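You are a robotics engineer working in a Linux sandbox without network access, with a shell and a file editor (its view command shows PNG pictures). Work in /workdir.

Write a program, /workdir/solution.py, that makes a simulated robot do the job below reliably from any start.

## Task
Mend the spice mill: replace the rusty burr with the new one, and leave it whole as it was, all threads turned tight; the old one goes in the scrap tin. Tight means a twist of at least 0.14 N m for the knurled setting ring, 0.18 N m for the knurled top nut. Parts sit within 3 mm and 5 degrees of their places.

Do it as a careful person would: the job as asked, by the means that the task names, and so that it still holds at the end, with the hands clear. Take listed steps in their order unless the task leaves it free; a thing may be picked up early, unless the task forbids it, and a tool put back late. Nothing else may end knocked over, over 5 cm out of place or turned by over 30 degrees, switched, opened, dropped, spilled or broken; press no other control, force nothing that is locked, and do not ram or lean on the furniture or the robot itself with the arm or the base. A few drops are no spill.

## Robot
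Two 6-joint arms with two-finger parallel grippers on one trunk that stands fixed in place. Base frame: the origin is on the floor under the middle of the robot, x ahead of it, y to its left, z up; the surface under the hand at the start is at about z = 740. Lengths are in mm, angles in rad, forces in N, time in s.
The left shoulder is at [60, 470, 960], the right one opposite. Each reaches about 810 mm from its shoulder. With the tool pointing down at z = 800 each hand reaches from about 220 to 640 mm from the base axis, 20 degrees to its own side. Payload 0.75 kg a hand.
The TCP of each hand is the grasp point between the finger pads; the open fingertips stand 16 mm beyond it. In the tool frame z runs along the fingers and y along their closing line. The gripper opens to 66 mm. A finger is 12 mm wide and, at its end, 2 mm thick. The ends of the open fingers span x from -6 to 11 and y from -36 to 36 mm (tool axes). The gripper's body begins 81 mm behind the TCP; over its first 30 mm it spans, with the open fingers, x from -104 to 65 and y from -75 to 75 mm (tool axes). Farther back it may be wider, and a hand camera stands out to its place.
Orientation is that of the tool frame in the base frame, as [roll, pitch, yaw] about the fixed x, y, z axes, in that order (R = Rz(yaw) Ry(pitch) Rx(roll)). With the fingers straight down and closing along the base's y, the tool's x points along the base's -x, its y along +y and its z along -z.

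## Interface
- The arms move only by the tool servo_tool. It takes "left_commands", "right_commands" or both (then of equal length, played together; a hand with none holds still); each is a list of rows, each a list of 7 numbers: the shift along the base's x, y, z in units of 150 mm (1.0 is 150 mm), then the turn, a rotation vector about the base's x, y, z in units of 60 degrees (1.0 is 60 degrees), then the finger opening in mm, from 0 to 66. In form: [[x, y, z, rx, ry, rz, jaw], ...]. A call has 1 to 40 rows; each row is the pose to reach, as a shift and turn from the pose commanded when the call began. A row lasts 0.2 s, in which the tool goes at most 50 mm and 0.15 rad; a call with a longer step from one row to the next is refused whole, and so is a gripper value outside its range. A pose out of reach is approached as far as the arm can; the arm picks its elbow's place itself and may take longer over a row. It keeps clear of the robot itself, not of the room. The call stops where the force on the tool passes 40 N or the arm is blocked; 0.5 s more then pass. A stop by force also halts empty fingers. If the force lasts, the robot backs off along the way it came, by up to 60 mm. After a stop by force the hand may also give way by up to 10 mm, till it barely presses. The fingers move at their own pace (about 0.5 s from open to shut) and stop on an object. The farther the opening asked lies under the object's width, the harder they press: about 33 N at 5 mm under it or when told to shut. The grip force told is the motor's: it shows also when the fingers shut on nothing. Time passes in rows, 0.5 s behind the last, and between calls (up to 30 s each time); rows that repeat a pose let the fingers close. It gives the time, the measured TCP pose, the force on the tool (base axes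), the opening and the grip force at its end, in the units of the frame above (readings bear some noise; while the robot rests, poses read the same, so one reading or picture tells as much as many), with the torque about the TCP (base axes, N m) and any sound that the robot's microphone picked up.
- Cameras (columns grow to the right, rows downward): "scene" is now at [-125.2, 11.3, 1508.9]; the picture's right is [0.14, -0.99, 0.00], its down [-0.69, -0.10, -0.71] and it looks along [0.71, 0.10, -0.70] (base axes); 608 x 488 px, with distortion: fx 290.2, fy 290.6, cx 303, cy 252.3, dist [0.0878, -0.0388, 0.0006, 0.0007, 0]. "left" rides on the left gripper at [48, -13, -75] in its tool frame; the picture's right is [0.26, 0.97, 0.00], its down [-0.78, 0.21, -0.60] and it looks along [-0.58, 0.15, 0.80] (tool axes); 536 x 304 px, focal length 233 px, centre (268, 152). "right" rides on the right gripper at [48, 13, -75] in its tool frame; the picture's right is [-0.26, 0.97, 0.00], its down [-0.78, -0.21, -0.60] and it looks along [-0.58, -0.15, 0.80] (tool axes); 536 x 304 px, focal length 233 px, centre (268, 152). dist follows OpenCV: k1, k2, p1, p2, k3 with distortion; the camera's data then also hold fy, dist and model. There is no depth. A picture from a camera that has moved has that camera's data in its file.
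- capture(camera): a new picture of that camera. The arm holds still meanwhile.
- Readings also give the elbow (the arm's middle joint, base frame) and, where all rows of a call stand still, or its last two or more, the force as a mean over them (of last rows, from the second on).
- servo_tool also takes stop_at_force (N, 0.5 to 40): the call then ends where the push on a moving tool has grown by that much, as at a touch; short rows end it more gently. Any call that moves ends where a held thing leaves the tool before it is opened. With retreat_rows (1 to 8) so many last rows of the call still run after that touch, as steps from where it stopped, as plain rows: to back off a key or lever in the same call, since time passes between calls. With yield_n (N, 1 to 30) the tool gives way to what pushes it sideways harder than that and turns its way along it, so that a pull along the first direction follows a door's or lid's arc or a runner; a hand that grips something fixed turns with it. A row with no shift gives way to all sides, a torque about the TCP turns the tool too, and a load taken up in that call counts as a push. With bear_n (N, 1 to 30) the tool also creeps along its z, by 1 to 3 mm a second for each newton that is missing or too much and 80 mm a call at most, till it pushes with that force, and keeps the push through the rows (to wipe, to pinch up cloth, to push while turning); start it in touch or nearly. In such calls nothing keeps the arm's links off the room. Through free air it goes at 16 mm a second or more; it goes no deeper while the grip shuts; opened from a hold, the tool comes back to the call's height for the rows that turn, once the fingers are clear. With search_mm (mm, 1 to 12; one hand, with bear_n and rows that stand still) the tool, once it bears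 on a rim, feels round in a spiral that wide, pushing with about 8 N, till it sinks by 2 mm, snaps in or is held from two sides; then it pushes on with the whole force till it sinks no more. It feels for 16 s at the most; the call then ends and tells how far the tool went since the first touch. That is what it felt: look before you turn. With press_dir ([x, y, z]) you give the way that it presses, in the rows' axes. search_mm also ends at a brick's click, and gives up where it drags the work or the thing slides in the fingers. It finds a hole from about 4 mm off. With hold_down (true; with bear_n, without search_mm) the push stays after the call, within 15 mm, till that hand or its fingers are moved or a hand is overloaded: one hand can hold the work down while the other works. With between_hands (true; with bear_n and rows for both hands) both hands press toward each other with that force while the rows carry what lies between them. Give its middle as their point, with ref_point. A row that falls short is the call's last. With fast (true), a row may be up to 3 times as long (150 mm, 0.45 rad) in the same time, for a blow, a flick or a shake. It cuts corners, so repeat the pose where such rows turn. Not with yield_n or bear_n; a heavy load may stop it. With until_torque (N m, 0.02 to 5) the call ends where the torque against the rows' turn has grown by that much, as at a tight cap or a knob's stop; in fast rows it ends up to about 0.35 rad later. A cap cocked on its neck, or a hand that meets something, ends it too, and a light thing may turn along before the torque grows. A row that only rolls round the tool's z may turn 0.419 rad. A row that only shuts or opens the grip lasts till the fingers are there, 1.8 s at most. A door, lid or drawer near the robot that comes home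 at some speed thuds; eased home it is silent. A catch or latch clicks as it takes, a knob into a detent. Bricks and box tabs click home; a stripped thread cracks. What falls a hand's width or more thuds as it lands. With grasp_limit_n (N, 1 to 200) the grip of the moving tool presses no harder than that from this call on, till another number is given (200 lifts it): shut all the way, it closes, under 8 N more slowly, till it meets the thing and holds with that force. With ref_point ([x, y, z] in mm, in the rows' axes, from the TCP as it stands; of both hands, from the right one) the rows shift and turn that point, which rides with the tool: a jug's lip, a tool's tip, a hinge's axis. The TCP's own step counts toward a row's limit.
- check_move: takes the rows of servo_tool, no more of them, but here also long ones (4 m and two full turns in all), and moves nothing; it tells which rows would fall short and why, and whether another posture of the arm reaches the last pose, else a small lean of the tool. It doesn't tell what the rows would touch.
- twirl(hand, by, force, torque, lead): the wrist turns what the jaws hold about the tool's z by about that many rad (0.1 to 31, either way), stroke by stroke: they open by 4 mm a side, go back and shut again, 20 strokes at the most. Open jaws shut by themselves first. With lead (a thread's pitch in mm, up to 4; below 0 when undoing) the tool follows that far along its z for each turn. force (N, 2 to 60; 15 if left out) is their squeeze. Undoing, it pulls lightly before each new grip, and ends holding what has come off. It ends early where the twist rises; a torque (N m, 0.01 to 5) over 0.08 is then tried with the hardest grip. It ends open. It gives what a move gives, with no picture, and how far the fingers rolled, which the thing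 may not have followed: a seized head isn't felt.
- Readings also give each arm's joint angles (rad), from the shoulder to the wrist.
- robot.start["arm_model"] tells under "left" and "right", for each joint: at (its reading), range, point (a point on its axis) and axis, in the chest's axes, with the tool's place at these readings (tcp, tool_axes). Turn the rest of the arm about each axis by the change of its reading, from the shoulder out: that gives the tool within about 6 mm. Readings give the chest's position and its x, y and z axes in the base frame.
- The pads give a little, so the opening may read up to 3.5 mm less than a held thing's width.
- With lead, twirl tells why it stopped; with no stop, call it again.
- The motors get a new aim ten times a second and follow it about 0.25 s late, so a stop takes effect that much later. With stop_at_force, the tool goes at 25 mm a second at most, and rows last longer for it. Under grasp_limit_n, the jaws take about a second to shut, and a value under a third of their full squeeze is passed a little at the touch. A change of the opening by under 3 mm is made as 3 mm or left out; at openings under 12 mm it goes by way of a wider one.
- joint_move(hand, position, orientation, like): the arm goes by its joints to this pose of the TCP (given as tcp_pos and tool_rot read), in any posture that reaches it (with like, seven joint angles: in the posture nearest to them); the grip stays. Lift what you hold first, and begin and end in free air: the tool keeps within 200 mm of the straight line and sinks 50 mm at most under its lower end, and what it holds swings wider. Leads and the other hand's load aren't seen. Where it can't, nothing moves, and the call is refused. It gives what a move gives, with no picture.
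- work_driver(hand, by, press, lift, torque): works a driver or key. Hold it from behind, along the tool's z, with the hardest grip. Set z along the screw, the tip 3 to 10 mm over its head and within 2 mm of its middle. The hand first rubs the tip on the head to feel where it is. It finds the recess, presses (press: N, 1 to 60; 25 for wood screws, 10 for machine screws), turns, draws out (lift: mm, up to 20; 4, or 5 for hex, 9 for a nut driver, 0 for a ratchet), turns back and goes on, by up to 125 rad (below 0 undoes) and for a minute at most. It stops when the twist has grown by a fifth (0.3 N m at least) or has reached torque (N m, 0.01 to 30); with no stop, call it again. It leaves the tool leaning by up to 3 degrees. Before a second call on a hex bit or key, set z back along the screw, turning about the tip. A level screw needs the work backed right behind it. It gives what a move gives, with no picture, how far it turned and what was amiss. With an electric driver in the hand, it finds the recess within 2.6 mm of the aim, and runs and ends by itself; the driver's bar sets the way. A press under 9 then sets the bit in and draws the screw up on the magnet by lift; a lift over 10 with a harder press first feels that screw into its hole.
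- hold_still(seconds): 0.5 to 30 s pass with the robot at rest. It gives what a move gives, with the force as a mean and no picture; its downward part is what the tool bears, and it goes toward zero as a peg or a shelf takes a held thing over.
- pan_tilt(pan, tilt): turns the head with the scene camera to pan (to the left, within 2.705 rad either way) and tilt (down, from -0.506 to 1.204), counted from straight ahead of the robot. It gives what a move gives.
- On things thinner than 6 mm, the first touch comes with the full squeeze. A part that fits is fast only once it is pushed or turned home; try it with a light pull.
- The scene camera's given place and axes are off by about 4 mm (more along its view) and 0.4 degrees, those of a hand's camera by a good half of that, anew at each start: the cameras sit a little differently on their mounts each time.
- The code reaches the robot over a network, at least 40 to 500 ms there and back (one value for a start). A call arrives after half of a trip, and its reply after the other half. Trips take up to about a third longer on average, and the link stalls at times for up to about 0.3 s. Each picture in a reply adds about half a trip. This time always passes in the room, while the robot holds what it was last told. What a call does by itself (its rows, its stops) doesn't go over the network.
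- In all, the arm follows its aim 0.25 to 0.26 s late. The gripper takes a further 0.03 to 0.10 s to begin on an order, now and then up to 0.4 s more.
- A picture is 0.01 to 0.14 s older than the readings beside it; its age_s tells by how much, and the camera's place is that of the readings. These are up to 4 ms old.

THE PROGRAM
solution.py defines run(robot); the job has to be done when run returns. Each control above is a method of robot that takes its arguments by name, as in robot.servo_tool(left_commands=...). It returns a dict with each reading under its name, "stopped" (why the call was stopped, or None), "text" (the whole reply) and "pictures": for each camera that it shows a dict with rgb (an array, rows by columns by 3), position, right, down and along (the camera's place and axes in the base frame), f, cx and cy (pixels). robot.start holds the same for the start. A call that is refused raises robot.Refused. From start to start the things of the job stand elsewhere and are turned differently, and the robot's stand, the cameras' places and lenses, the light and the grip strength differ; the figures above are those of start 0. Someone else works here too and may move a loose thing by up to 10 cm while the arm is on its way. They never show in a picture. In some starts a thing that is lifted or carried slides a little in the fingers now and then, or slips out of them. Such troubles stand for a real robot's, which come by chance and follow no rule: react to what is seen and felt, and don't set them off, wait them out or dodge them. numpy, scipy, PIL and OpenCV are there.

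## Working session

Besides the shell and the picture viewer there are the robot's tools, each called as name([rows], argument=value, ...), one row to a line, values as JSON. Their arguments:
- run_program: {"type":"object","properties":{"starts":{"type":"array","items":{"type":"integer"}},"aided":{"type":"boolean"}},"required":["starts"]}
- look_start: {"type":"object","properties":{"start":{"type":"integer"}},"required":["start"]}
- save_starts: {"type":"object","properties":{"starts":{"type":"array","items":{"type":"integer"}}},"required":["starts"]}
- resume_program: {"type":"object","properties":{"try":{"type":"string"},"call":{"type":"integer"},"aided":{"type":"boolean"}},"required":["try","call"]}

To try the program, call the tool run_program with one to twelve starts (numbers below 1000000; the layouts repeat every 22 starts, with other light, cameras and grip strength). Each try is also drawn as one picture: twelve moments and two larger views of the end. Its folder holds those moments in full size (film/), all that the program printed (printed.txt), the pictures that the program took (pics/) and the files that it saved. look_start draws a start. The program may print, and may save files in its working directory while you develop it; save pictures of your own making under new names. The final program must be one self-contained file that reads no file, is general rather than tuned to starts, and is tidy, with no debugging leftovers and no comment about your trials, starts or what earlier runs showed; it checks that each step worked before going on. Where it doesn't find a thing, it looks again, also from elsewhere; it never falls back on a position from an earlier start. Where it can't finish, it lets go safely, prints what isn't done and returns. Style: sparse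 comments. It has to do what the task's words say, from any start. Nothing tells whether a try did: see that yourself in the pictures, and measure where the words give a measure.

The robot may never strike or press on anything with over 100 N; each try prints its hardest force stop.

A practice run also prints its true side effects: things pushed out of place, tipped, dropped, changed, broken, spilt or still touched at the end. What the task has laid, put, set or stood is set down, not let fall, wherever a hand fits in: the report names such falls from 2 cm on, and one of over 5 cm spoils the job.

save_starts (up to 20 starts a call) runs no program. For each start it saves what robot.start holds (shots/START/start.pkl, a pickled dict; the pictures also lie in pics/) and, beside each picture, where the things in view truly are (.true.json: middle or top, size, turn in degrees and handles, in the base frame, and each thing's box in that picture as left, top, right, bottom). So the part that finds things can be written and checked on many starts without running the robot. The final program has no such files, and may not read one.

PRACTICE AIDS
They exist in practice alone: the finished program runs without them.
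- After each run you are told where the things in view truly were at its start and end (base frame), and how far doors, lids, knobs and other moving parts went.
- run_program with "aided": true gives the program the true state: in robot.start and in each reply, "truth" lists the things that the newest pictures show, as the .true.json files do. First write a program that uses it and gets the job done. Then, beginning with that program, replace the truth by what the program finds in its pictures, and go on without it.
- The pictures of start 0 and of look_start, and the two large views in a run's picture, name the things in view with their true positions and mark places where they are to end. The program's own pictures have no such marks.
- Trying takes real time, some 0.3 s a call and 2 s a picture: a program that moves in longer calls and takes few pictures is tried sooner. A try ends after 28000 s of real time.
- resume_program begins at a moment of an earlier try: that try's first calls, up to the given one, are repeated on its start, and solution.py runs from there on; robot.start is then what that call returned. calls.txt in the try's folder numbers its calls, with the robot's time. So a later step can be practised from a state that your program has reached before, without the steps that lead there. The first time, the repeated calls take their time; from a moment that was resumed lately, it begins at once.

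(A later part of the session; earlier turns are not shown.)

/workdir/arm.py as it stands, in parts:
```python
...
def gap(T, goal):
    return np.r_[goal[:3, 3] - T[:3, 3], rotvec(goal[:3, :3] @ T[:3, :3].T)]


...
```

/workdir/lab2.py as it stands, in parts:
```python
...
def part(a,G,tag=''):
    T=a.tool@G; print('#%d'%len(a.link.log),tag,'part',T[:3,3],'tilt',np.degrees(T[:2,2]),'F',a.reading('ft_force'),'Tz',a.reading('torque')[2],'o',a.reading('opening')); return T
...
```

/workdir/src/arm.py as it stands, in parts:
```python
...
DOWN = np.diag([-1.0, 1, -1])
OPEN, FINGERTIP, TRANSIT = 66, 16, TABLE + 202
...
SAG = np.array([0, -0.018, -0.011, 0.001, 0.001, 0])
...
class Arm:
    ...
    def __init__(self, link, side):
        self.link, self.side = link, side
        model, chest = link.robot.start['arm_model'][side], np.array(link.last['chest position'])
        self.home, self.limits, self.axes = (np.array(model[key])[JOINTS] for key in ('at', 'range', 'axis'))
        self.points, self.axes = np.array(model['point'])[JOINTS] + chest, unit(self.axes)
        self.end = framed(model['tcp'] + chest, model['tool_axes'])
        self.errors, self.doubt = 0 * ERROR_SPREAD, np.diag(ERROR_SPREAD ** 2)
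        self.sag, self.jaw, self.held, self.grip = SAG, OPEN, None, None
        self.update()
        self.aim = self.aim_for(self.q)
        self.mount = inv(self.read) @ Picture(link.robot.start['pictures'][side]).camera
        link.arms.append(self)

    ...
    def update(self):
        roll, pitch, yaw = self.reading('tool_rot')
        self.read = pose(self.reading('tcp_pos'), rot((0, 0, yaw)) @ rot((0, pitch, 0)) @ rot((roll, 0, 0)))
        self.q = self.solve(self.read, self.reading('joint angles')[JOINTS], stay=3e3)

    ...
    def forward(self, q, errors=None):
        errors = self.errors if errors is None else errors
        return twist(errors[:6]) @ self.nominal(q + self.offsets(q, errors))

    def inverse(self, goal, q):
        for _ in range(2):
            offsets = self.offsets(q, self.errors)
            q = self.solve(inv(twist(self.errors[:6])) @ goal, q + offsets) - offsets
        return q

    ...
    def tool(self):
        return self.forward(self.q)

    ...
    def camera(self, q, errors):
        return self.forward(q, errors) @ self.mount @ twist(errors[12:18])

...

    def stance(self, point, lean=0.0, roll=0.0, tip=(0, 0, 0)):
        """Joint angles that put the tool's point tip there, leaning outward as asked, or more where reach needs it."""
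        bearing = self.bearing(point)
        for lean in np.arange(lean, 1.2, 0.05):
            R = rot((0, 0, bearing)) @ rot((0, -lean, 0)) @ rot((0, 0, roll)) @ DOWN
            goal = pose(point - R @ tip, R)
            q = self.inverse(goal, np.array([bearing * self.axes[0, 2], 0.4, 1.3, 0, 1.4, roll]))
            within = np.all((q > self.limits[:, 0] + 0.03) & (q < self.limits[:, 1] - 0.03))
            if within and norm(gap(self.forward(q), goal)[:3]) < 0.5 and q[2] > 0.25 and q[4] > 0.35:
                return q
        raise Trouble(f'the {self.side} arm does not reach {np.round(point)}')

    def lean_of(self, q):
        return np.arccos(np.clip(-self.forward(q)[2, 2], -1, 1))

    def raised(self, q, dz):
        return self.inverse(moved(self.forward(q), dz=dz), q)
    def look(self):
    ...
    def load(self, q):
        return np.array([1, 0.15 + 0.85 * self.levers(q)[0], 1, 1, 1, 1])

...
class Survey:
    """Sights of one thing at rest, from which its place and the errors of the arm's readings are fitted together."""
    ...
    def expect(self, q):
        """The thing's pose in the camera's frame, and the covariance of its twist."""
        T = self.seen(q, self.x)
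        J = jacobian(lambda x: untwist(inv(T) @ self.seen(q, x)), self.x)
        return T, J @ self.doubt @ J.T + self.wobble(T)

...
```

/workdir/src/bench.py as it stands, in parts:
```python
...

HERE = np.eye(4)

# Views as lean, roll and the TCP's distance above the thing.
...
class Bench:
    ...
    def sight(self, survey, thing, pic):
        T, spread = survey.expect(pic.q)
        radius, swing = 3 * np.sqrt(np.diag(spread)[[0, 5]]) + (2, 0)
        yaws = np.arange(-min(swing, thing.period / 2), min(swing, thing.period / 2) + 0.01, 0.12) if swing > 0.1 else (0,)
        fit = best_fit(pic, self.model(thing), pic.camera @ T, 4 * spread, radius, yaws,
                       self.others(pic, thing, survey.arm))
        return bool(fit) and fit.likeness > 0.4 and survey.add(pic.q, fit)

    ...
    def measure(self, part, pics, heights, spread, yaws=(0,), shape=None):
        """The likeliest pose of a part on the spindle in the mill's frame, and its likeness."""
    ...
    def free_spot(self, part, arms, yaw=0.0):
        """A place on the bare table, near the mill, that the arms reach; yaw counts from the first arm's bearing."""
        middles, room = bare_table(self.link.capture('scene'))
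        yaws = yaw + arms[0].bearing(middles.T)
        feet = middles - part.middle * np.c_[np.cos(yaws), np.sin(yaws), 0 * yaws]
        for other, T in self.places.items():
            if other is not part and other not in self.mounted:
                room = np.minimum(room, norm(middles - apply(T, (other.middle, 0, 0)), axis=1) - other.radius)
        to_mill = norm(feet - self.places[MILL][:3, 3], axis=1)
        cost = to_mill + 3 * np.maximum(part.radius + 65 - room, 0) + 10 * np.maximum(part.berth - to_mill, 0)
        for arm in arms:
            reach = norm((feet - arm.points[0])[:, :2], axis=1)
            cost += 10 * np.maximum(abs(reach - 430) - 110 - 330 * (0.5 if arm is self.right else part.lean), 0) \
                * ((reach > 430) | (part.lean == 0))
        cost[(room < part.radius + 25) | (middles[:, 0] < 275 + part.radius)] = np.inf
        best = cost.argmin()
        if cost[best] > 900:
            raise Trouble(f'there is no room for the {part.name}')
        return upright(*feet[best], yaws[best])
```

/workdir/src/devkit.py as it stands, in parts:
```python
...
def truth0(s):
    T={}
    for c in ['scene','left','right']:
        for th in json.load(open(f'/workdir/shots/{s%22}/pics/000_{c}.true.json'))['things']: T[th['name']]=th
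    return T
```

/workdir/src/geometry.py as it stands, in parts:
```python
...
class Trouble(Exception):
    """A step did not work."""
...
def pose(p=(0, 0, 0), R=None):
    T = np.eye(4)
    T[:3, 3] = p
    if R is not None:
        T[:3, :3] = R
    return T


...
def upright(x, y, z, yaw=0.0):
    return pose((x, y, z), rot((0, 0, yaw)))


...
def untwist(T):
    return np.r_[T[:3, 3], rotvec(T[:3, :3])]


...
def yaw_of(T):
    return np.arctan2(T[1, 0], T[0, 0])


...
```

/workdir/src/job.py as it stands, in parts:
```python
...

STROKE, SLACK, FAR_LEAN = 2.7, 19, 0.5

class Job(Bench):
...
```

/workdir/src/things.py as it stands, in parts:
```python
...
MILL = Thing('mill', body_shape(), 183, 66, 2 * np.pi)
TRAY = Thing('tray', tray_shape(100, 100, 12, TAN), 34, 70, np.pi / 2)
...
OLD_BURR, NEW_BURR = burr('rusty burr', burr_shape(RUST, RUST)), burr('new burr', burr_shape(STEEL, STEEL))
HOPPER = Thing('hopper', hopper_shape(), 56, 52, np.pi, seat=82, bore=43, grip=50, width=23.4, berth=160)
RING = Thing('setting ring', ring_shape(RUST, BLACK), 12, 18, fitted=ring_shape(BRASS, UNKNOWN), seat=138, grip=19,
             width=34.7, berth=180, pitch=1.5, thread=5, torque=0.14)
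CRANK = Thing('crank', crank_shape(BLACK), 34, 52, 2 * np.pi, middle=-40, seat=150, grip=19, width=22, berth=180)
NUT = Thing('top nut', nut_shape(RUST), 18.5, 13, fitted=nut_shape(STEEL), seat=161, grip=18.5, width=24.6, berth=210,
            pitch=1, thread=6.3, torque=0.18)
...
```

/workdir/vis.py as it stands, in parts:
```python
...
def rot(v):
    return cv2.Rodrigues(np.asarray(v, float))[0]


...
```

```bash
cd /workdir/src; cat > _t3.py <<'E'
from devkit import *
from job import *
class R: 
    class Refused(Exception): pass
st=pickle.load(open(f'/workdir/shots/1/start.pkl','rb')); r=R(); r.start=st
J=Job(r); a=J.left
print(a.points,a.axes,a.limits.T)
for z in 759,779,850,920,960,1000,1080:
    print('z',z)
    for lean in 0,0.1,0.2,0.35,0.5,0.65,0.8:
        out='  lean %.2f: '%lean
        for reach in range(260,760,40):
            goal=pose((60+reach,470,z),rot((0,-lean,0))@DOWN); q=a.inverse(goal,np.array([0,0.4,1.3,0,1.4,0]))
            ok=norm(gap(a.forward(q),goal)[:3])<0.5
            out+=' %d:%4.1f/%4.1f'%(reach,q[2],q[4]) if ok else '              '
        print(out)
E
python3 _t3.py
```

```text
[[  59.9  470.1  912.1]
 [  59.9  470.1  960.1]
 [ 105.4  521.4 1258.2]
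 [ 238.   671.1 1260.1]
 [ 304.4  745.9 1261. ]
 [ 302.4  743.9 1156.3]] [[ 0.    0.   -1.  ]
 [-0.75  0.66  0.  ]
 [-0.75  0.66  0.  ]
 [-0.66 -0.75 -0.01]
 [-0.75  0.66  0.  ]
 [ 0.02  0.02  1.  ]] [[-3.05 -1.82  0.03 -3.05 -1.83 -3.05]
 [ 3.05  1.22  3.11  3.05  2.2   3.05]]
z 759
  lean 0.00:  260: 2.4/ 0.4 300: 2.3/ 0.5 340: 2.1/ 0.6 380: 2.0/ 0.7 420: 1.8/ 0.8 460: 1.6/ 0.9 500: 1.4/ 1.0 540: 1.1/ 1.1 580: 0.8/ 1.3                                                        
  lean 0.10:  260: 2.5/ 0.3 300: 2.4/ 0.4 340: 2.2/ 0.4 380: 2.1/ 0.5 420: 1.9/ 0.6 460: 1.7/ 0.7 500: 1.5/ 0.8 540: 1.3/ 0.9 580: 1.0/ 1.1 620: 0.5/ 1.3                                          
  lean 0.20:  260: 2.6/ 0.1 300: 2.4/ 0.2 340: 2.3/ 0.3 380: 2.1/ 0.4 420: 2.0/ 0.5 460: 1.8/ 0.5 500: 1.6/ 0.6 540: 1.4/ 0.8 580: 1.1/ 0.9 620: 0.8/ 1.1                                          
  lean 0.35:  260: 2.7/-0.1 300: 2.6/-0.0 340: 2.4/ 0.0 380: 2.3/ 0.1 420: 2.1/ 0.2 460: 1.9/ 0.3 500: 1.8/ 0.4 540: 1.6/ 0.5 580: 1.3/ 0.6 620: 1.0/ 0.8 660: 0.6/ 1.0                            
  lean 0.50:  260: 2.8/-0.4 300: 2.6/-0.3 340: 2.5/-0.2 380: 2.4/-0.1 420: 2.2/-0.0 460: 2.0/ 0.1 500: 1.9/ 0.2 540: 1.7/ 0.3 580: 1.5/ 0.4 620: 1.2/ 0.5 660: 0.9/ 0.7 700: 0.3/ 1.0              
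  lean 0.65:  260: 2.9/-0.7 300: 2.7/-0.6 340: 2.6/-0.5 380: 2.4/-0.4 420: 2.3/-0.3 460: 2.1/-0.2 500: 2.0/-0.1 540: 1.8/ 0.0 580: 1.6/ 0.1 620: 1.4/ 0.2 660: 1.1/ 0.4 700: 0.8/ 0.6              
  lean 0.80:  260: 2.9/-1.1 300: 2.8/-0.9 340: 2.6/-0.8 380: 2.5/-0.7 420: 2.4/-0.5 460: 2.2/-0.4 500: 2.1/-0.3 540: 1.9/-0.2 580: 1.7/-0.1 620: 1.5/-0.0 660: 1.3/ 0.1 700: 1.0/ 0.3 740: 0.5/ 0.5
z 779
  lean 0.00:  260: 2.4/ 0.5 300: 2.3/ 0.6 340: 2.1/ 0.6 380: 2.0/ 0.7 420: 1.8/ 0.8 460: 1.6/ 0.9 500: 1.4/ 1.0 540: 1.1/ 1.1 580: 0.8/ 1.3                                                        
  lean 0.10:  260: 2.5/ 0.4 300: 2.4/ 0.4 340: 2.2/ 0.5 380: 2.1/ 0.6 420: 1.9/ 0.7 460: 1.7/ 0.7 500: 1.5/ 0.8 540: 1.3/ 1.0 580: 1.0/ 1.1 620: 0.5/ 1.4                                          
  lean 0.20:  260: 2.6/ 0.2 300: 2.4/ 0.3 340: 2.3/ 0.4 380: 2.1/ 0.4 420: 2.0/ 0.5 460: 1.8/ 0.6 500: 1.6/ 0.7 540: 1.4/ 0.8 580: 1.1/ 0.9 620: 0.8/ 1.1                                          
  lean 0.35:  260: 2.7/-0.0 300: 2.6/ 0.0 340: 2.4/ 0.1 380: 2.3/ 0.2 420: 2.1/ 0.3 460: 1.9/ 0.4 500: 1.8/ 0.4 540: 1.6/ 0.5 580: 1.3/ 0.7 620: 1.0/ 0.8 660: 0.6/ 1.0                            
  lean 0.50:  260: 2.8/-0.3 300: 2.6/-0.2 340: 2.5/-0.1 380: 2.4/-0.0 420: 2.2/ 0.0 460: 2.0/ 0.1 500: 1.9/ 0.2 540: 1.7/ 0.3 580: 1.5/ 0.4 620: 1.2/ 0.5 660: 0.9/ 0.7 700: 0.3/ 1.0              
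  lean 0.65:  260: 2.9/-0.6 300: 2.7/-0.5 340: 2.6/-0.4 380: 2.4/-0.3 420: 2.3/-0.2 460: 2.1/-0.1 500: 2.0/-0.0 540: 1.8/ 0.1 580: 1.6/ 0.2 620: 1.4/ 0.3 660: 1.1/ 0.4 700: 0.8/ 0.6              
  lean 0.80:  260: 2.9/-1.0 300: 2.8/-0.8 340: 2.7/-0.7 380: 2.5/-0.6 420: 2.4/-0.5 460: 2.2/-0.4 500: 2.1/-0.3 540: 1.9/-0.2 580: 1.7/-0.1 620: 1.5/ 0.0 660: 1.3/ 0.1 700: 1.0/ 0.3 740: 0.5/ 0.5
z 850
  lean 0.00:  260: 2.4/ 0.8 300: 2.3/ 0.8 340: 2.1/ 0.9 380: 1.9/ 0.9 420: 1.8/ 1.0 460: 1.6/ 1.1 500: 1.3/ 1.2 540: 1.1/ 1.3 580: 0.7/ 1.5                                                        
  lean 0.10:  260: 2.5/ 0.7 300: 2.3/ 0.7 340: 2.2/ 0.7 380: 2.0/ 0.8 420: 1.9/ 0.9 460: 1.7/ 0.9 500: 1.5/ 1.0 540: 1.2/ 1.1 580: 0.9/ 1.3 620: 0.2/ 1.6                                          
  lean 0.20:  260: 2.5/ 0.5 300: 2.4/ 0.6 340: 2.3/ 0.6 380: 2.1/ 0.7 420: 1.9/ 0.7 460: 1.8/ 0.8 500: 1.6/ 0.9 540: 1.3/ 1.0 580: 1.1/ 1.1 620: 0.7/ 1.3                                          
  lean 0.35:  260: 2.6/ 0.4 300: 2.5/ 0.4 340: 2.4/ 0.4 380: 2.2/ 0.4 420: 2.1/ 0.5 460: 1.9/ 0.6 500: 1.7/ 0.6 540: 1.5/ 0.7 580: 1.3/ 0.8 620: 1.0/ 1.0 660: 0.5/ 1.2                            
  lean 0.50:  260: 2.7/ 0.1 300: 2.6/ 0.1 340: 2.5/ 0.2 380: 2.3/ 0.2 420: 2.2/ 0.3 460: 2.0/ 0.3 500: 1.9/ 0.4 540: 1.7/ 0.5 580: 1.5/ 0.6 620: 1.2/ 0.7 660: 0.9/ 0.8                            
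  lean 0.65:  260: 2.8/-0.1 300: 2.7/-0.1 340: 2.6/-0.1 380: 2.4/-0.0 420: 2.3/ 0.0 460: 2.1/ 0.1 500: 2.0/ 0.2 540: 1.8/ 0.2 580: 1.6/ 0.3 620: 1.4/ 0.4 660: 1.1/ 0.5 700: 0.8/ 0.7              
  lean 0.80:  260: 2.9/-0.4 300: 2.8/-0.4 340: 2.7/-0.3 380: 2.5/-0.3 420: 2.4/-0.2 460: 2.2/-0.2 500: 2.1/-0.1 540: 1.9/-0.0 580: 1.7/ 0.1 620: 1.5/ 0.2 660: 1.3/ 0.3 700: 1.0/ 0.4 740: 0.5/ 0.7
z 920
  lean 0.00:  260: 2.3/ 1.1 300: 2.1/ 1.1 340: 2.0/ 1.1 380: 1.8/ 1.1 420: 1.7/ 1.2 460: 1.5/ 1.3 500: 1.2/ 1.4 540: 1.0/ 1.5 580: 0.4/ 1.7                                                        
  lean 0.10:  260: 2.3/ 1.0 300: 2.2/ 1.0 340: 2.1/ 1.0 380: 1.9/ 1.0 420: 1.8/ 1.1 460: 1.6/ 1.1 500: 1.4/ 1.2 540: 1.1/ 1.3 580: 0.8/ 1.5                                                        
  lean 0.20:  260: 2.4/ 0.9 300: 2.3/ 0.8 340: 2.2/ 0.9 380: 2.0/ 0.9 420: 1.8/ 0.9 460: 1.7/ 1.0 500: 1.5/ 1.1 540: 1.2/ 1.1 580: 1.0/ 1.3 620: 0.4/ 1.5                                          
  lean 0.35:  260: 2.5/ 0.7 300: 2.4/ 0.7 340: 2.3/ 0.7 380: 2.1/ 0.7 420: 2.0/ 0.7 460: 1.8/ 0.8 500: 1.6/ 0.8 540: 1.4/ 0.9 580: 1.2/ 1.0 620: 0.9/ 1.1                                          
  lean 0.50:  260: 2.6/ 0.5 300: 2.5/ 0.5 340: 2.4/ 0.5 380: 2.2/ 0.5 420: 2.1/ 0.5 460: 1.9/ 0.5 500: 1.8/ 0.6 540: 1.6/ 0.7 580: 1.4/ 0.7 620: 1.1/ 0.9 660: 0.8/ 1.0                            
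  lean 0.65:  260: 2.7/ 0.3 300: 2.6/ 0.3 340: 2.5/ 0.3 380: 2.4/ 0.3 420: 2.2/ 0.3 460: 2.1/ 0.3 500: 1.9/ 0.4 540: 1.7/ 0.4 580: 1.5/ 0.5 620: 1.3/ 0.6 660: 1.0/ 0.7 700: 0.6/ 0.9              
  lean 0.80:  260: 2.8/ 0.1 300: 2.7/ 0.0 340: 2.6/ 0.0 380: 2.5/ 0.0 420: 2.3/ 0.0 460: 2.2/ 0.1 500: 2.0/ 0.1 540: 1.9/ 0.2 580: 1.7/ 0.2 620: 1.5/ 0.3 660: 1.2/ 0.4 700: 0.9/ 0.6 740: 0.3/ 0.9
z 960
  lean 0.00:  260: 2.2/ 1.2 300: 2.1/ 1.2 340: 1.9/ 1.2 380: 1.8/ 1.3 420: 1.6/ 1.3 460: 1.4/ 1.4 500: 1.1/ 1.5 540: 0.8/ 1.6                                                                      
  lean 0.10:  260: 2.3/ 1.1 300: 2.1/ 1.1 340: 2.0/ 1.1 380: 1.8/ 1.1 420: 1.7/ 1.2 460: 1.5/ 1.2 500: 1.3/ 1.3 540: 1.0/ 1.4 580: 0.6/ 1.6                                                        
  lean 0.20:  260: 2.3/ 1.0 300: 2.2/ 1.0 340: 2.1/ 1.0 380: 1.9/ 1.0 420: 1.8/ 1.1 460: 1.6/ 1.1 500: 1.4/ 1.2 540: 1.2/ 1.3 580: 0.8/ 1.4                                                        
  lean 0.35:  260: 2.4/ 0.9 300: 2.3/ 0.8 340: 2.2/ 0.8 380: 2.0/ 0.8 420: 1.9/ 0.8 460: 1.7/ 0.9 500: 1.6/ 0.9 540: 1.4/ 1.0 580: 1.1/ 1.1 620: 0.8/ 1.3                                          
  lean 0.50:  260: 2.5/ 0.7 300: 2.4/ 0.7 340: 2.3/ 0.6 380: 2.2/ 0.6 420: 2.0/ 0.6 460: 1.9/ 0.7 500: 1.7/ 0.7 540: 1.5/ 0.8 580: 1.3/ 0.9 620: 1.0/ 1.0 660: 0.6/ 1.1                            
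  lean 0.65:  260: 2.6/ 0.5 300: 2.5/ 0.5 340: 2.4/ 0.4 380: 2.3/ 0.4 420: 2.2/ 0.4 460: 2.0/ 0.4 500: 1.8/ 0.5 540: 1.7/ 0.5 580: 1.5/ 0.6 620: 1.2/ 0.7 660: 1.0/ 0.8 700: 0.5/ 1.1              
  lean 0.80:  260: 2.7/ 0.3 300: 2.6/ 0.3 340: 2.5/ 0.2 380: 2.4/ 0.2 420: 2.3/ 0.2 460: 2.1/ 0.2 500: 2.0/ 0.2 540: 1.8/ 0.3 580: 1.6/ 0.4 620: 1.4/ 0.4 660: 1.2/ 0.5 700: 0.8/ 0.7              
z 1000
  lean 0.00:  260: 2.1/ 1.4 300: 2.0/ 1.3 340: 1.8/ 1.4 380: 1.7/ 1.4 420: 1.5/ 1.4 460: 1.3/ 1.5 500: 1.0/ 1.6 540: 0.6/ 1.8                                                                      
  lean 0.10:  260: 2.2/ 1.3 300: 2.0/ 1.2 340: 1.9/ 1.2 380: 1.7/ 1.3 420: 1.6/ 1.3 460: 1.4/ 1.4 500: 1.2/ 1.4 540: 0.9/ 1.6                                                                      
  lean 0.20:  260: 2.2/ 1.2 300: 2.1/ 1.1 340: 2.0/ 1.1 380: 1.8/ 1.1 420: 1.7/ 1.2 460: 1.5/ 1.2 500: 1.3/ 1.3 540: 1.0/ 1.4 580: 0.7/ 1.5                                                        
  lean 0.35:  260: 2.3/ 1.0 300: 2.2/ 1.0 340: 2.1/ 1.0 380: 2.0/ 1.0 420: 1.8/ 1.0 460: 1.6/ 1.0 500: 1.5/ 1.1 540: 1.2/ 1.1 580: 1.0/ 1.2 620: 0.5/ 1.4                                          
  lean 0.50:  260: 2.4/ 0.9 300: 2.3/ 0.8 340: 2.2/ 0.8 380: 2.1/ 0.8 420: 1.9/ 0.8 460: 1.8/ 0.8 500: 1.6/ 0.8 540: 1.4/ 0.9 580: 1.2/ 1.0 620: 0.9/ 1.1 660: 0.3/ 1.4                            
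  lean 0.65:  260: 2.5/ 0.7 300: 2.4/ 0.6 340: 2.3/ 0.6 380: 2.2/ 0.6 420: 2.1/ 0.6 460: 1.9/ 0.6 500: 1.8/ 0.6 540: 1.6/ 0.7 580: 1.4/ 0.7 620: 1.2/ 0.8 660: 0.8/ 1.0                            
  lean 0.80:  260: 2.6/ 0.5 300: 2.5/ 0.4 340: 2.4/ 0.4 380: 2.3/ 0.3 420: 2.2/ 0.3 460: 2.0/ 0.3 500: 1.9/ 0.4 540: 1.7/ 0.4 580: 1.6/ 0.5 620: 1.3/ 0.6 660: 1.1/ 0.7 700: 0.7/ 0.8              
z 1080
  lean 0.00:  260: 1.8/ 1.6 300: 1.7/ 1.6 340: 1.6/ 1.6 380: 1.4/ 1.7 420: 1.2/ 1.7 460: 1.0/ 1.8 500: 0.6/ 1.9                                                                                    
  lean 0.10:  260: 1.9/ 1.5 300: 1.8/ 1.5 340: 1.7/ 1.5 380: 1.5/ 1.5 420: 1.3/ 1.6 460: 1.1/ 1.6 500: 0.8/ 1.7                                                                                    
  lean 0.20:  260: 2.0/ 1.4 300: 1.9/ 1.4 340: 1.7/ 1.4 380: 1.6/ 1.4 420: 1.4/ 1.4 460: 1.2/ 1.5 500: 1.0/ 1.6 540: 0.6/ 1.7                                                                      
  lean 0.35:  260: 2.1/ 1.3 300: 2.0/ 1.3 340: 1.8/ 1.2 380: 1.7/ 1.2 420: 1.6/ 1.2 460: 1.4/ 1.3 500: 1.2/ 1.3 540: 1.0/ 1.4 580: 0.5/ 1.6                                                        
  lean 0.50:  260: 2.2/ 1.1 300: 2.1/ 1.1 340: 2.0/ 1.1 380: 1.9/ 1.0 420: 1.7/ 1.0 460: 1.6/ 1.1 500: 1.4/ 1.1 540: 1.2/ 1.2 580: 0.9/ 1.3 620: 0.4/ 1.5                                          
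  lean 0.65:  260: 2.3/ 1.0 300: 2.2/ 0.9 340: 2.1/ 0.9 380: 2.0/ 0.8 420: 1.9/ 0.8 460: 1.7/ 0.8 500: 1.6/ 0.9 540: 1.4/ 0.9 580: 1.2/ 1.0 620: 0.9/ 1.1                                          
  lean 0.80:  260: 2.4/ 0.8 300: 2.3/ 0.7 340: 2.2/ 0.7 380: 2.1/ 0.6 420: 2.0/ 0.6 460: 1.9/ 0.6 500: 1.7/ 0.6 540: 1.5/ 0.7 580: 1.3/ 0.7 620: 1.1/ 0.8 660: 0.8/ 0.9                            
```

```bash
cd /workdir/src; python3 - <<'E'
s=open('arm.py').read()
a=s.index("    def stance("); b=s.index("    def lean_of(")
s=s[:a]+'''    def stance(self, point, lean=0.0, roll=0.0, tip=(0, 0, 0)):
        """Joint angles that put the tool's point tip there, leaning outward as nearly as asked as the arm allows."""
        bearing = self.bearing(point)
        for _ in range(20):
            R = rot((0, 0, bearing)) @ rot((0, -lean, 0)) @ rot((0, 0, roll)) @ DOWN
            goal = pose(point - R @ tip, R)
            q = self.inverse(goal, np.array([bearing * self.axes[0, 2], 0.4, 1.3, 0, 1.4, roll]))
            if q[2] < 0.25 or q[4] > self.limits[4, 1] - 0.1:
                lean += 0.05
            elif q[4] < 0.35:  # a nearly straight wrist makes its other two joints swing
                lean -= 0.05
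            elif norm(gap(self.forward(q), goal)[:3]) < 0.5 and np.all((q > self.limits[:, 0]) & (q < self.limits[:, 1])):
                return q
        raise Trouble(f'the {self.side} arm does not reach {np.round(point)}')

'''+s[b:]
s=s.replace("self.sag, self.jaw, self.held, self.grip = SAG, OPEN, None, None","self.sag, self.jaw, self.held, self.grip, self.lean = SAG, OPEN, None, None, 0.0")
open('arm.py','w').write(s)
s=open('bench.py').read()
a=s.index("            cost += 10 * np.maximum(abs(reach"); b=s.index("        cost[(room")
s=s[:a]+"""            farthest = 545 + 290 * (FAR_LEAN if arm is self.right else part.lean)
            cost += 10 * abs(reach - np.clip(reach, 320, farthest))
"""+s[b:]
s=s.replace("HERE = np.eye(4)\n","HERE, FAR_LEAN = np.eye(4), 0.4\n")
open('bench.py','w').write(s)
s=open('job.py').read()
s=s.replace("STROKE, SLACK, FAR_LEAN = 2.7, 19, 0.5","STROKE, SLACK = 2.7, 19")
open('job.py','w').write(s)
E
sed -i 's/0,0.5))/0,0.4))/g' _t2.py; python3 _t2.py | cut -c1-220
```

```text
 0 | spot (345 125) m204 r447 l0.20 R0.40 | top  (415 430) m210 r357 l0.00 | cran (297 253) m214 r322 l0.00 | sett (565 415) m180 r508 l0.00 | hopp (380 515) m302 r323 l0.00  tin 0.40
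 1 | spot (305 135) m156 r415 l0.20 R0.40 | top  (330 265) m210 r339 l0.00 | cran (477 277) m181 r460 l0.00 | sett (295  15) m181 r512 l0.00 | hopp (590 345) m282 r545 l0.00  tin 0.40
 2 | spot (345 125) m228 r447 l0.20 R0.40 | top  (400 380) m210 r352 l0.00 | cran (367 222) m181 r394 l0.00 | sett (490 405) m184 r435 l0.00 | hopp (585 385) m160 r532 l0.00  tin 0.40Traceback (most recent call last):
  File "/workdir/src/_t2.py", line 19, in <module>
    out+=' tin %.2f'%J.right.lean_of(J.gripping(J.right,OLD_BURR,J.places[TIN],0,0.4))
                                     ~~~~~~~~~~^^^^^^^^^^^^^^^^^^^^^^^^^^^^^^^^^^^^^^
  File "/workdir/src/job.py", line 40, in gripping
    return arm.stance(apply(place, (0, 0, part.grip - 10)), part.lean if lean is None else lean, roll, (0, 0, 10))
           ~~~~~~~~~~^^^^^^^^^^^^^^^^^^^^^^^^^^^^^^^^^^^^^^^^^^^^^^^^^^^^^^^^^^^^^^^^^^^^^^^^^^^^^^^^^^^^^^^^^^^^^
  File "/workdir/src/arm.py", line 137, in stance
    raise Trouble(f'the {self.side} arm does not reach {np.round(point)}')
geometry.Trouble: the right arm does not reach [ 685. -142.  769.]
```

View /workdir/tmp/m.png

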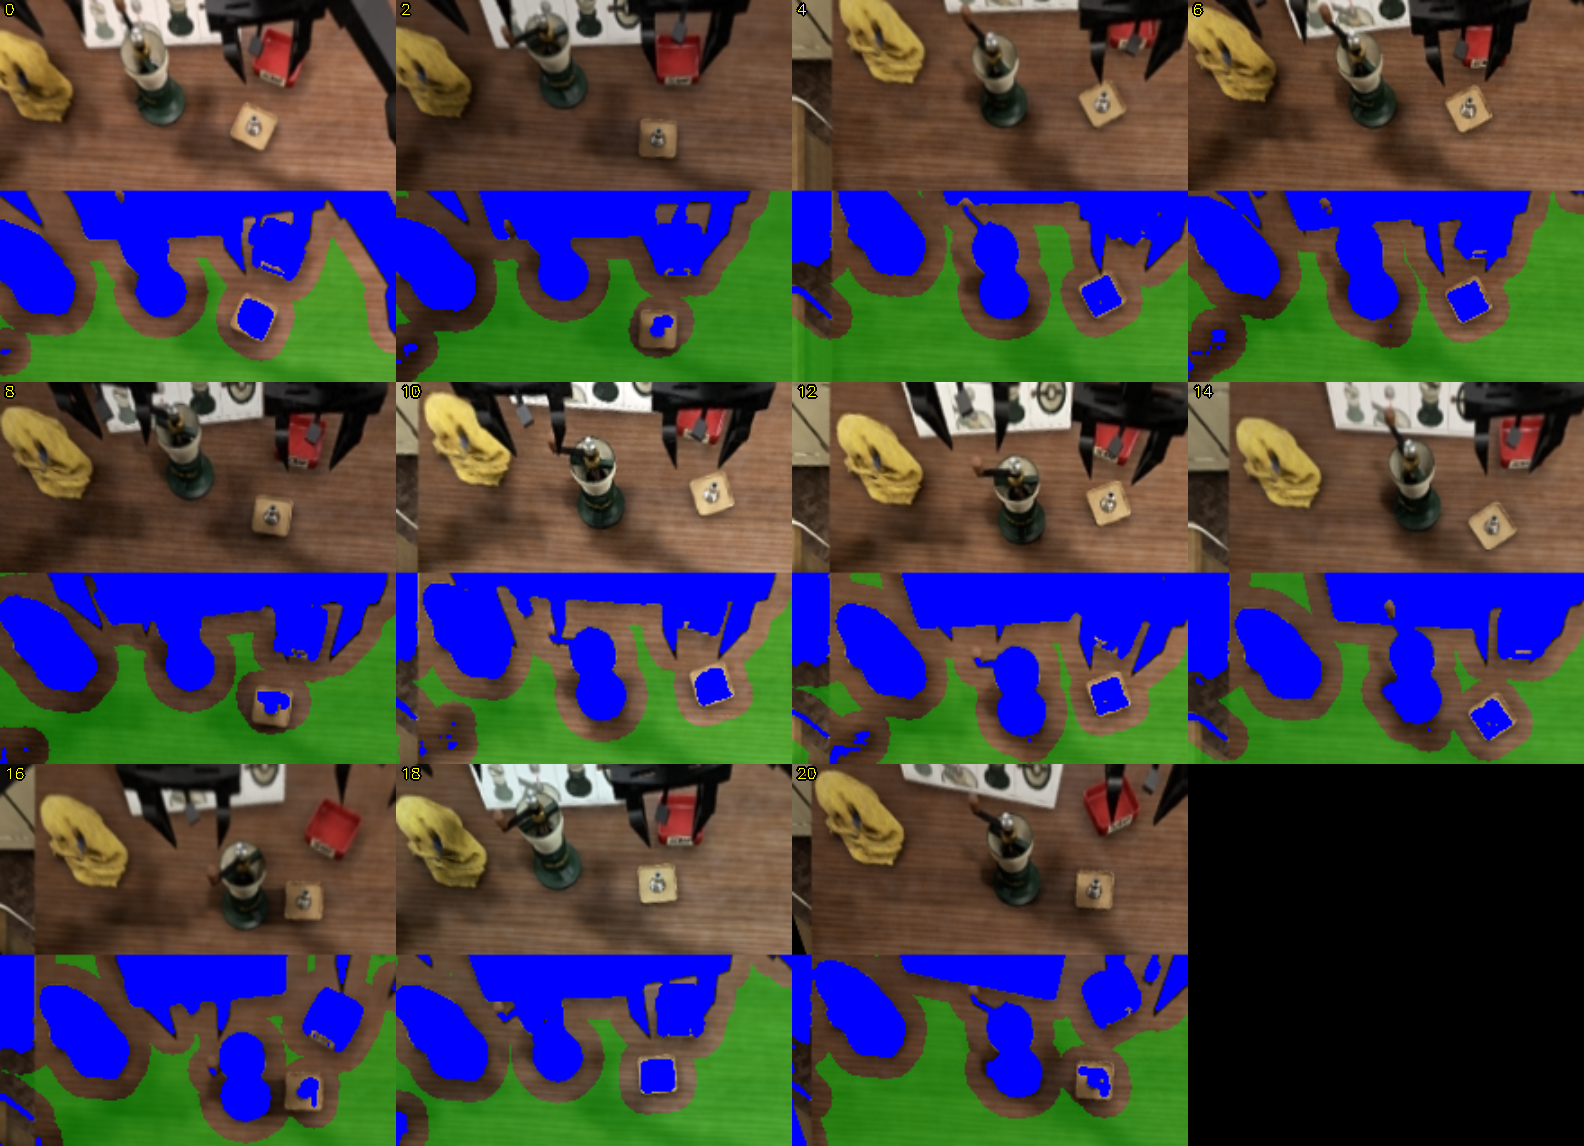

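```bash
cd /workdir/src; python3 - <<'E'
s=open('arm.py').read()
s=s.replace("""            if q[2] < 0.25 or q[4] > self.limits[4, 1] - 0.1:
""","""            if q[2] < 0.25 or q[4] > self.limits[4, 1] - 0.1 or norm(gap(self.forward(q), goal)[:3]) > 0.5:
""").replace("elif norm(gap(self.forward(q), goal)[:3]) < 0.5 and np.all(","elif np.all(")
open('arm.py','w').write(s)
E
python3 _t2.py | cut -c1-220
```

```text
 0 | spot (345 125) m204 r447 l0.20 R0.40 | top  (415 430) m210 r357 l0.00 | cran (297 253) m214 r322 l0.00 | sett (565 415) m180 r508 l0.00 | hopp (380 515) m302 r323 l0.00  tin 0.40
 1 | spot (305 135) m156 r415 l0.20 R0.40 | top  (330 265) m210 r339 l0.00 | cran (477 277) m181 r460 l0.00 | sett (295  15) m181 r512 l0.00 | hopp (590 345) m282 r545 l0.00  tin 0.40
 2 | spot (345 125) m228 r447 l0.20 R0.40 | top  (400 380) m210 r352 l0.00 | cran (367 222) m181 r394 l0.00 | sett (490 405) m184 r435 l0.00 | hopp (585 385) m160 r532 l0.00  tin 0.40Traceback (most recent call last):
  File "/workdir/src/_t2.py", line 19, in <module>
    out+=' tin %.2f'%J.right.lean_of(J.gripping(J.right,OLD_BURR,J.places[TIN],0,0.4))
                                     ~~~~~~~~~~^^^^^^^^^^^^^^^^^^^^^^^^^^^^^^^^^^^^^^
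  File "/workdir/src/job.py", line 40, in gripping
    return arm.stance(apply(place, (0, 0, part.grip - 10)), part.lean if lean is None else lean, roll, (0, 0, 10))
           ~~~~~~~~~~^^^^^^^^^^^^^^^^^^^^^^^^^^^^^^^^^^^^^^^^^^^^^^^^^^^^^^^^^^^^^^^^^^^^^^^^^^^^^^^^^^^^^^^^^^^^^
  File "/workdir/src/arm.py", line 137, in stance
    raise Trouble(f'the {self.side} arm does not reach {np.round(point)}')
geometry.Trouble: the right arm does not reach [ 685. -142.  769.]
```

```bash
cd /workdir/src; cat > _t3.py <<'E'
from devkit import *
from job import *
class R: 
    class Refused(Exception): pass
st=pickle.load(open(f'/workdir/shots/3/start.pkl','rb')); r=R(); r.start=st
J=Job(r); a=J.right
point=np.array([685,-142,769.]); b=a.bearing(point)
for lean in np.arange(0.3,1,0.05):
    R_=rot((0,0,b))@rot((0,-lean,0))@DOWN; goal=pose(point-R_@(0,0,10),R_)
    q=a.inverse(goal,np.array([b*a.axes[0,2],0.4,1.3,0,1.4,0])); print(lean,q,gap(a.forward(q),goal))
E
python3 _t3.py
```

```text
0.3 [ 0.48  1.28  0.36  0.    1.19 -0.  ] [33.11 17.38  0.5  -0.01  0.01  0.  ]
0.35 [ 0.48  1.29  0.36  0.    1.14 -0.  ] [24.94 13.09  0.24 -0.01  0.01  0.  ]
0.39999999999999997 [ 0.48  1.29  0.36  0.    1.08 -0.  ] [16.91  8.87  0.05 -0.    0.01  0.  ]
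0.44999999999999996 [ 0.48  1.3   0.36  0.    1.03 -0.  ] [ 9.01  4.73 -0.04 -0.    0.    0.  ]
0.49999999999999994 [ 0.48  1.35  0.27  0.    1.02 -0.  ] [ 0.  0. -0. -0.  0.  0.]
0.5499999999999999 [ 0.48  1.22  0.55  0.    0.82 -0.  ] [ 0.  0. -0. -0.  0.  0.]
0.5999999999999999 [ 0.48  1.16  0.69  0.    0.69 -0.  ] [ 0.  0. -0. -0.  0.  0.]
0.6499999999999999 [ 0.48  1.12  0.79  0.    0.58 -0.  ] [ 0.  0. -0. -0.  0.  0.]
0.7 [ 0.48  1.09  0.87  0.    0.48 -0.  ] [-0. -0. -0.  0. -0.  0.]
0.7499999999999999 [ 0.48  1.07  0.94  0.    0.38 -0.  ] [-0. -0. -0.  0. -0.  0.]
0.7999999999999998 [ 0.48  1.06  1.    0.    0.28 -0.  ] [-0. -0. -0.  0. -0.  0.]
0.8499999999999999 [ 0.48  1.05  1.06  0.    0.19 -0.  ] [-0. -0. -0.  0. -0.  0.]
0.8999999999999999 [ 0.48  1.04  1.1   0.    0.1  -0.  ] [ 0. -0. -0.  0.  0.  0.]
0.95 [ 0.48  1.04  1.14  0.01  0.02 -0.01] [ 0. -0. -0.  0.  0.  0.]
```

```bash
cd /workdir/src; python3 - <<'E'
s=open('arm.py').read()
a=s.index("            if q[2] < 0.25 or"); b=s.index("        raise Trouble(f'the {self.side} arm does not reach")
s=s[:a]+'''            spare = np.minimum(q - self.limits[:, 0], self.limits[:, 1] - q)
            if norm(gap(self.forward(q), goal)[:3]) > 0.5 or spare.min() < 0.04 or q[2] < 0.25:
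                lean += 0.05
            elif q[4] < 0.35:  # a nearly straight wrist makes its other two joints swing
                lean -= 0.05
            else:
                return q
'''+s[b:]
open('arm.py','w').write(s)
E
python3 _t2.py | cut -c1-220
```

```text
 0 | spot (345 125) m204 r447 l0.20 R0.40 | top  (415 430) m210 r357 l0.00 | cran (297 253) m214 r322 l0.00 | sett (565 415) m180 r508 l0.00 | hopp (380 515) m302 r323 l0.00  tin 0.45
 1 | spot (305 135) m156 r415 l0.20 R0.40 | top  (330 265) m210 r339 l0.00 | cran (477 277) m181 r460 l0.00 | sett (295  15) m181 r512 l0.00 | hopp (590 345) m282 r545 l0.00  tin 0.40
 2 | spot (345 125) m228 r447 l0.20 R0.40 | top  (400 380) m210 r352 l0.00 | cran (367 222) m181 r394 l0.00 | sett (490 405) m184 r435 l0.00 | hopp (585 385) m160 r532 l0.00  tin 0.40
 3 | spot (300 145) m162 r404 l0.20 R0.40 | top  (330 270) m210 r336 l0.00 | cran (447 285) m183 r429 l0.00 | sett (555 255) m182 r540 l0.00 | hopp (380 445) m351 r321 l0.00  tin 0.60
 4 | spot (345 115) m154 r455 l0.20 R0.40 | top  (495 325) m210 r459 l0.00 | cran (353 226) m183 r381 l0.00 | sett (350  10) m182 r544 l0.00 | hopp (565 265) m164 r545 l0.00  tin 0.50
 5 | spot (305 -25) m154 r552 l0.20 R0.40 | top  (390 295) m210 r374 l0.00 | cran (547 325) m274 r508 l0.00 | sett (310 235) m181 r343 l0.00 | hopp (375 410) m326 r321 l0.00  tin 0.40
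 6 | spot (405  50) m155 r544 l0.20 R0.40 | top  (375 340) m210 r341 l0.00 | cran (299 195) m204 r364 l0.00 | sett (530 350) m180 r485 l0.00 | hopp (385 470) m320 r325 l0.00  tin 0.45
 7 | spot (300 145) m151 r404 l0.20 R0.40 | top  (390 235) m210 r405 l0.00 | cran (348 314) m293 r327 l0.00 | sett (465 190) m180 r492 l0.00 | hopp (465 300) m285 r439 l0.00  tin 0.40
 8 | spot (380 105) m155 r485 l0.20 R0.40 | top  (315 195) m210 r375 l0.00 | cran (377 271) m180 r374 l0.00 | sett (545 345) m180 r501 l0.00 | hopp (380 455) m322 r320 l0.00  tin 0.40
 9 | spot (315 120) m154 r433 l0.20 R0.40 | top  (505 325) m210 r468 l0.00 | cran (382 276) m180 r376 l0.00 | sett (325  10) m180 r531 l0.00 | hopp (425 455) m340 r365 l0.00  tin 0.50
10 | spot (300 135) m155 r412 l0.20 R0.40 | top  (350 315) m210 r329 l0.00 | cran (451 317) m184 r420 l0.00 | sett (315  20) m180 r517 l0.00 | hopp (345 225) m143 r376 l0.00  tin 0.60
11 | spot (300 105) m154 r437 l0.20 R0.40 | top  (455 335) m210 r417 l0.00 | cran (311 242) m184 r339 l0.00 | sett (540 290) m187 r513 l0.00 | hopp (375 410) m295 r321 l0.00  tin 0.40
12 | spot (315 -65) m160 r593 l0.20 R0.35 | top  (415 270) m210 r407 l0.00 | cran (349 330) m278 r321 l0.00 | sett (315 210) m180 r364 l0.00 | hopp (435 560) m500 r386 l0.00  tin 0.40
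13 | spot (335 130) m154 r437 l0.20 R0.40 | top  (355 335) m210 r324 l0.00 | cran (382 450) m299 r323 l0.00 | sett (320 245) m181 r344 l0.00 | hopp (450 325) m160 r416 l0.00  tin 0.40
14 | spot (300 110) m161 r433 l0.20 R0.40 | top  (385 265) m210 r384 l0.00 | cran (547 222) m180 r547 l0.00 | sett (295 -20) m182 r543 l0.00 | hopp (365 360) m307 r324 l0.00  tin 0.40
15 | spot (340 125) m154 r444 l0.20 R0.40 | top  (320   5) m210 r533 l0.00 | cran (428 291) m181 r409 l0.00 | sett (350 235) m182 r373 l0.00 | hopp (480 450) m327 r420 l0.00  tin 0.55
16 | spot (300 130) m158 r416 l0.20 R0.40 | top  (425 220) m210 r442 l0.00 | cran (365 291) m283 r354 l0.00 | sett (510 185) m204 r533 l0.00 | hopp (380 435) m425 r322 l0.00  tin 0.40
17 | spot (370  80) m156 r498 l0.20 R0.40 | top  (385 380) m211 r337 l0.00 | cran (389 515) m336 r332 l0.00 | sett (300 210) m180 r354 l0.00 | hopp (350 295) m166 r339 l0.00  tin 0.40
18 | spot (385 105) m187 r489 l0.20 R0.40 | top  (305 240) m210 r336 l0.00 | cran (384 362) m180 r341 l0.00 | sett (345 180) m180 r407 l0.00 | hopp (375 530) m323 r321 l0.00  tin 0.40
19 | spot (350  85) m154 r482 l0.20 R0.40 | top  (350 320) m210 r326 l0.00 | cran (376 410) m273 r322 l0.00 | sett (445 335) m180 r408 l0.00 | hopp (330 210) m163 r375 l0.00  tin 0.40
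20 | spot (325   0) m154 r540 l0.20 R0.40 | top  (300 210) m210 r354 l0.00 | cran (424 251) m180 r425 l0.00 | sett (550 230) m180 r546 l0.00 | hopp (390 455) m387 r330 l0.00  tin 0.40
21 | spot (370 -45) m154 r601 l0.20 R0.40 | top  (310 225) m210 r350 l0.00 | cran (421 255) m181 r420 l0.00 | sett (550 240) m184 r541 l0.00 | hopp (380 455) m385 r320 l0.00  tin 0.40
```

View /workdir/tmp/m.png

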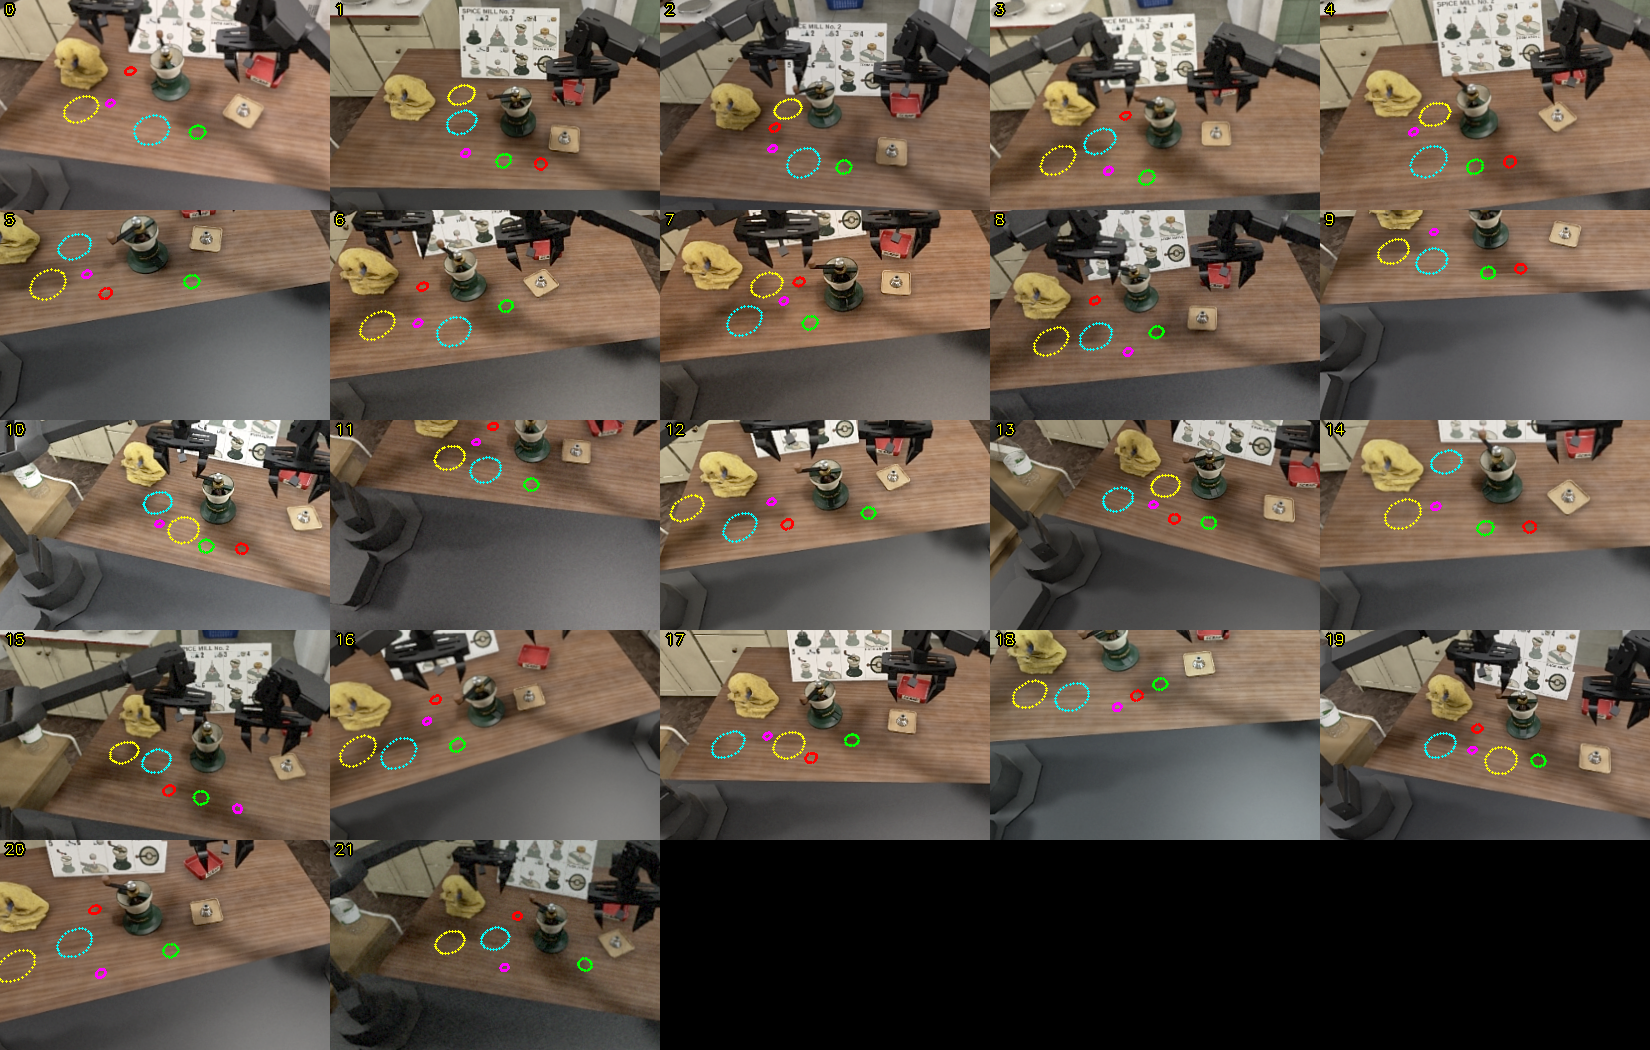

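```bash
cd /workdir/src; cat > _t4.py <<'E'
from devkit import *
from job import *
import arm as A
D=pickle.load(open('/workdir/tmp/data1.pkl','rb'))
class R: 
    class Refused(Exception): pass
st=pickle.load(open(f'/workdir/shots/1/start.pkl','rb')); r=R(); r.start=st
J=Job(r); a=J.left
NAMES={MILL:'spice mill body',OLD_BURR:'rusty burr',NEW_BURR:'new burr',HOPPER:'mill hopper',RING:'knurled setting ring',CRANK:'mill crank',NUT:'knurled top nut',TRAY:'spare part tray'}
def tpose(p,t):
    x,y,z=t['centre']; yaw=np.radians(t['yaw']); h={MILL:172,TRAY:12,CRANK:33}.get(p,p.height)
    if p is CRANK: x+=40.3*np.cos(yaw); y+=40.3*np.sin(yaw)
    return upright(x,y,z-h/2,yaw)
known={}
for t in truth0(1).values():
    for p,n in NAMES.items():
        if t['name']==n: known[p]=tpose(p,t)
def load(c):
    J.link.last=c['last']; a.update(); r.capture=lambda camera:dict(pictures=dict(left=c['pic']))
    for p,n in NAMES.items():
        if n in c['truth']: known[p]=tpose(p,c['truth'][n])
    a.held=None
    if c['grip']>10 and c['jaw']>5:
        a.held=min((OLD_BURR,HOPPER,RING,CRANK,NUT),key=lambda p:norm(known[p][:3,3]+(0,0,p.grip)-a.tool[:3,3]))
    M=known[MILL]
    J.mounted={p:(p.seat if abs(known[p][2,3]-740-p.seat)<1.5 else known[p][2,3]-740) for p in (OLD_BURR,HOPPER,RING,CRANK,NUT) if norm(gap(known[p],M)[:2])<6 and p is not a.held}
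    mill=J.places.get(MILL,M); J.places={p:T for p,T in known.items() if p not in J.mounted}; J.places[MILL]=mill
    if a.held: a.grip=inv(a.tool)@known[a.held]
if __name__=='__main__':
  key=None; t0=time.time()
  for c in D['caps']:
    load(c)
    if c['tag'] in ('nut','crank','ring','hopper','burr','ringback','crankback'): thing=MILL
    elif c['tag'] in ('ringtable','hoppertable','crankpre','nutpre'): thing=dict(r=RING,h=HOPPER,c=CRANK,n=NUT)[c['tag'][0]]
    elif (c['run'],c['i']) in (('009',64),('010',32),('011',114),('012',37)): thing={'009':NUT,'010':CRANK,'011':RING,'012':HOPPER}[c['run']]
    else: thing=None
    if thing:
        if key!=(c['run'],thing):
            key=(c['run'],thing); first=not J.left.errors.any(); sv=Survey(a,known[thing] if thing is not MILL else J.places[MILL],(1 if first else 4,1 if first else 4,.3,.001,.001,.02)); pics=[]
        t0=time.time(); pic=a.look(); T,sp=sv.expect(pic.q); m0=sv.misfit
        import bench; fits=[]; of=bench.best_fit
        def bf(*x,**k): f=of(*x,**k); fits.append(f); return f
        bench.best_fit=bf; ok=J.sight(sv,thing,pic); bench.best_fit=of; f=fits[0]
        print(c['run'],c['i'],thing.name,ok,'lk %.2f sh %.2f n %d dmis %.1f'%(f.likeness,f.share,f.count,sv.misfit-m0),'innov',untwist(inv(T)@f.pose)[:3],'err',gap(known[thing],sv.place)[[0,1,2,5]]*(1,1,1,57.3),'%.1fs'%(time.time()-t0))
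        if thing is MILL:
            J.places[MILL]=sv.place; top=list(J.mounted)[-1]; pic.camera=a.camera(pic.q,a.errors)
            lk,T=J.measure(top,[pic],(top.seat,top.seat+6),(0.5,0.5,4,0.02,0.02,0.05)); print('        top',top.name,J.mounted[top],'lk %.2f'%lk,T[:3,3],'%.1f'%np.degrees(yaw_of(T)))
  print(a.errors[:6],np.degrees(a.errors[6:12]),a.errors[12:15],a.errors[15:]*1000)
  pickle.dump((a.errors,a.doubt,J.places[MILL]),open('/workdir/tmp/cal1.pkl','wb'))
E
python3 _t4.py
```

```text
009 64 top nut True lk 0.62 sh 0.74 n 68 dmis 2.1 innov [ 0.28  4.94 -1.83] err [ 0.06 -0.01  0.    0.  ] 0.2sTraceback (most recent call last):
  File "/workdir/src/_t4.py", line 44, in <module>
    print(c['run'],c['i'],thing.name,ok,'lk %.2f sh %.2f n %d dmis %.1f'%(f.likeness,f.share,f.count,sv.misfit-m0),'innov',untwist(inv(T)@f.pose)[:3],'err',gap(known[thing],sv.place)[[0,1,2,5]]*(1,1,1,57.3),'%.1fs'%(time.time()-t0))
                                                                          ^^^^^^^^^^
AttributeError: 'NoneType' object has no attribute 'likeness'
```

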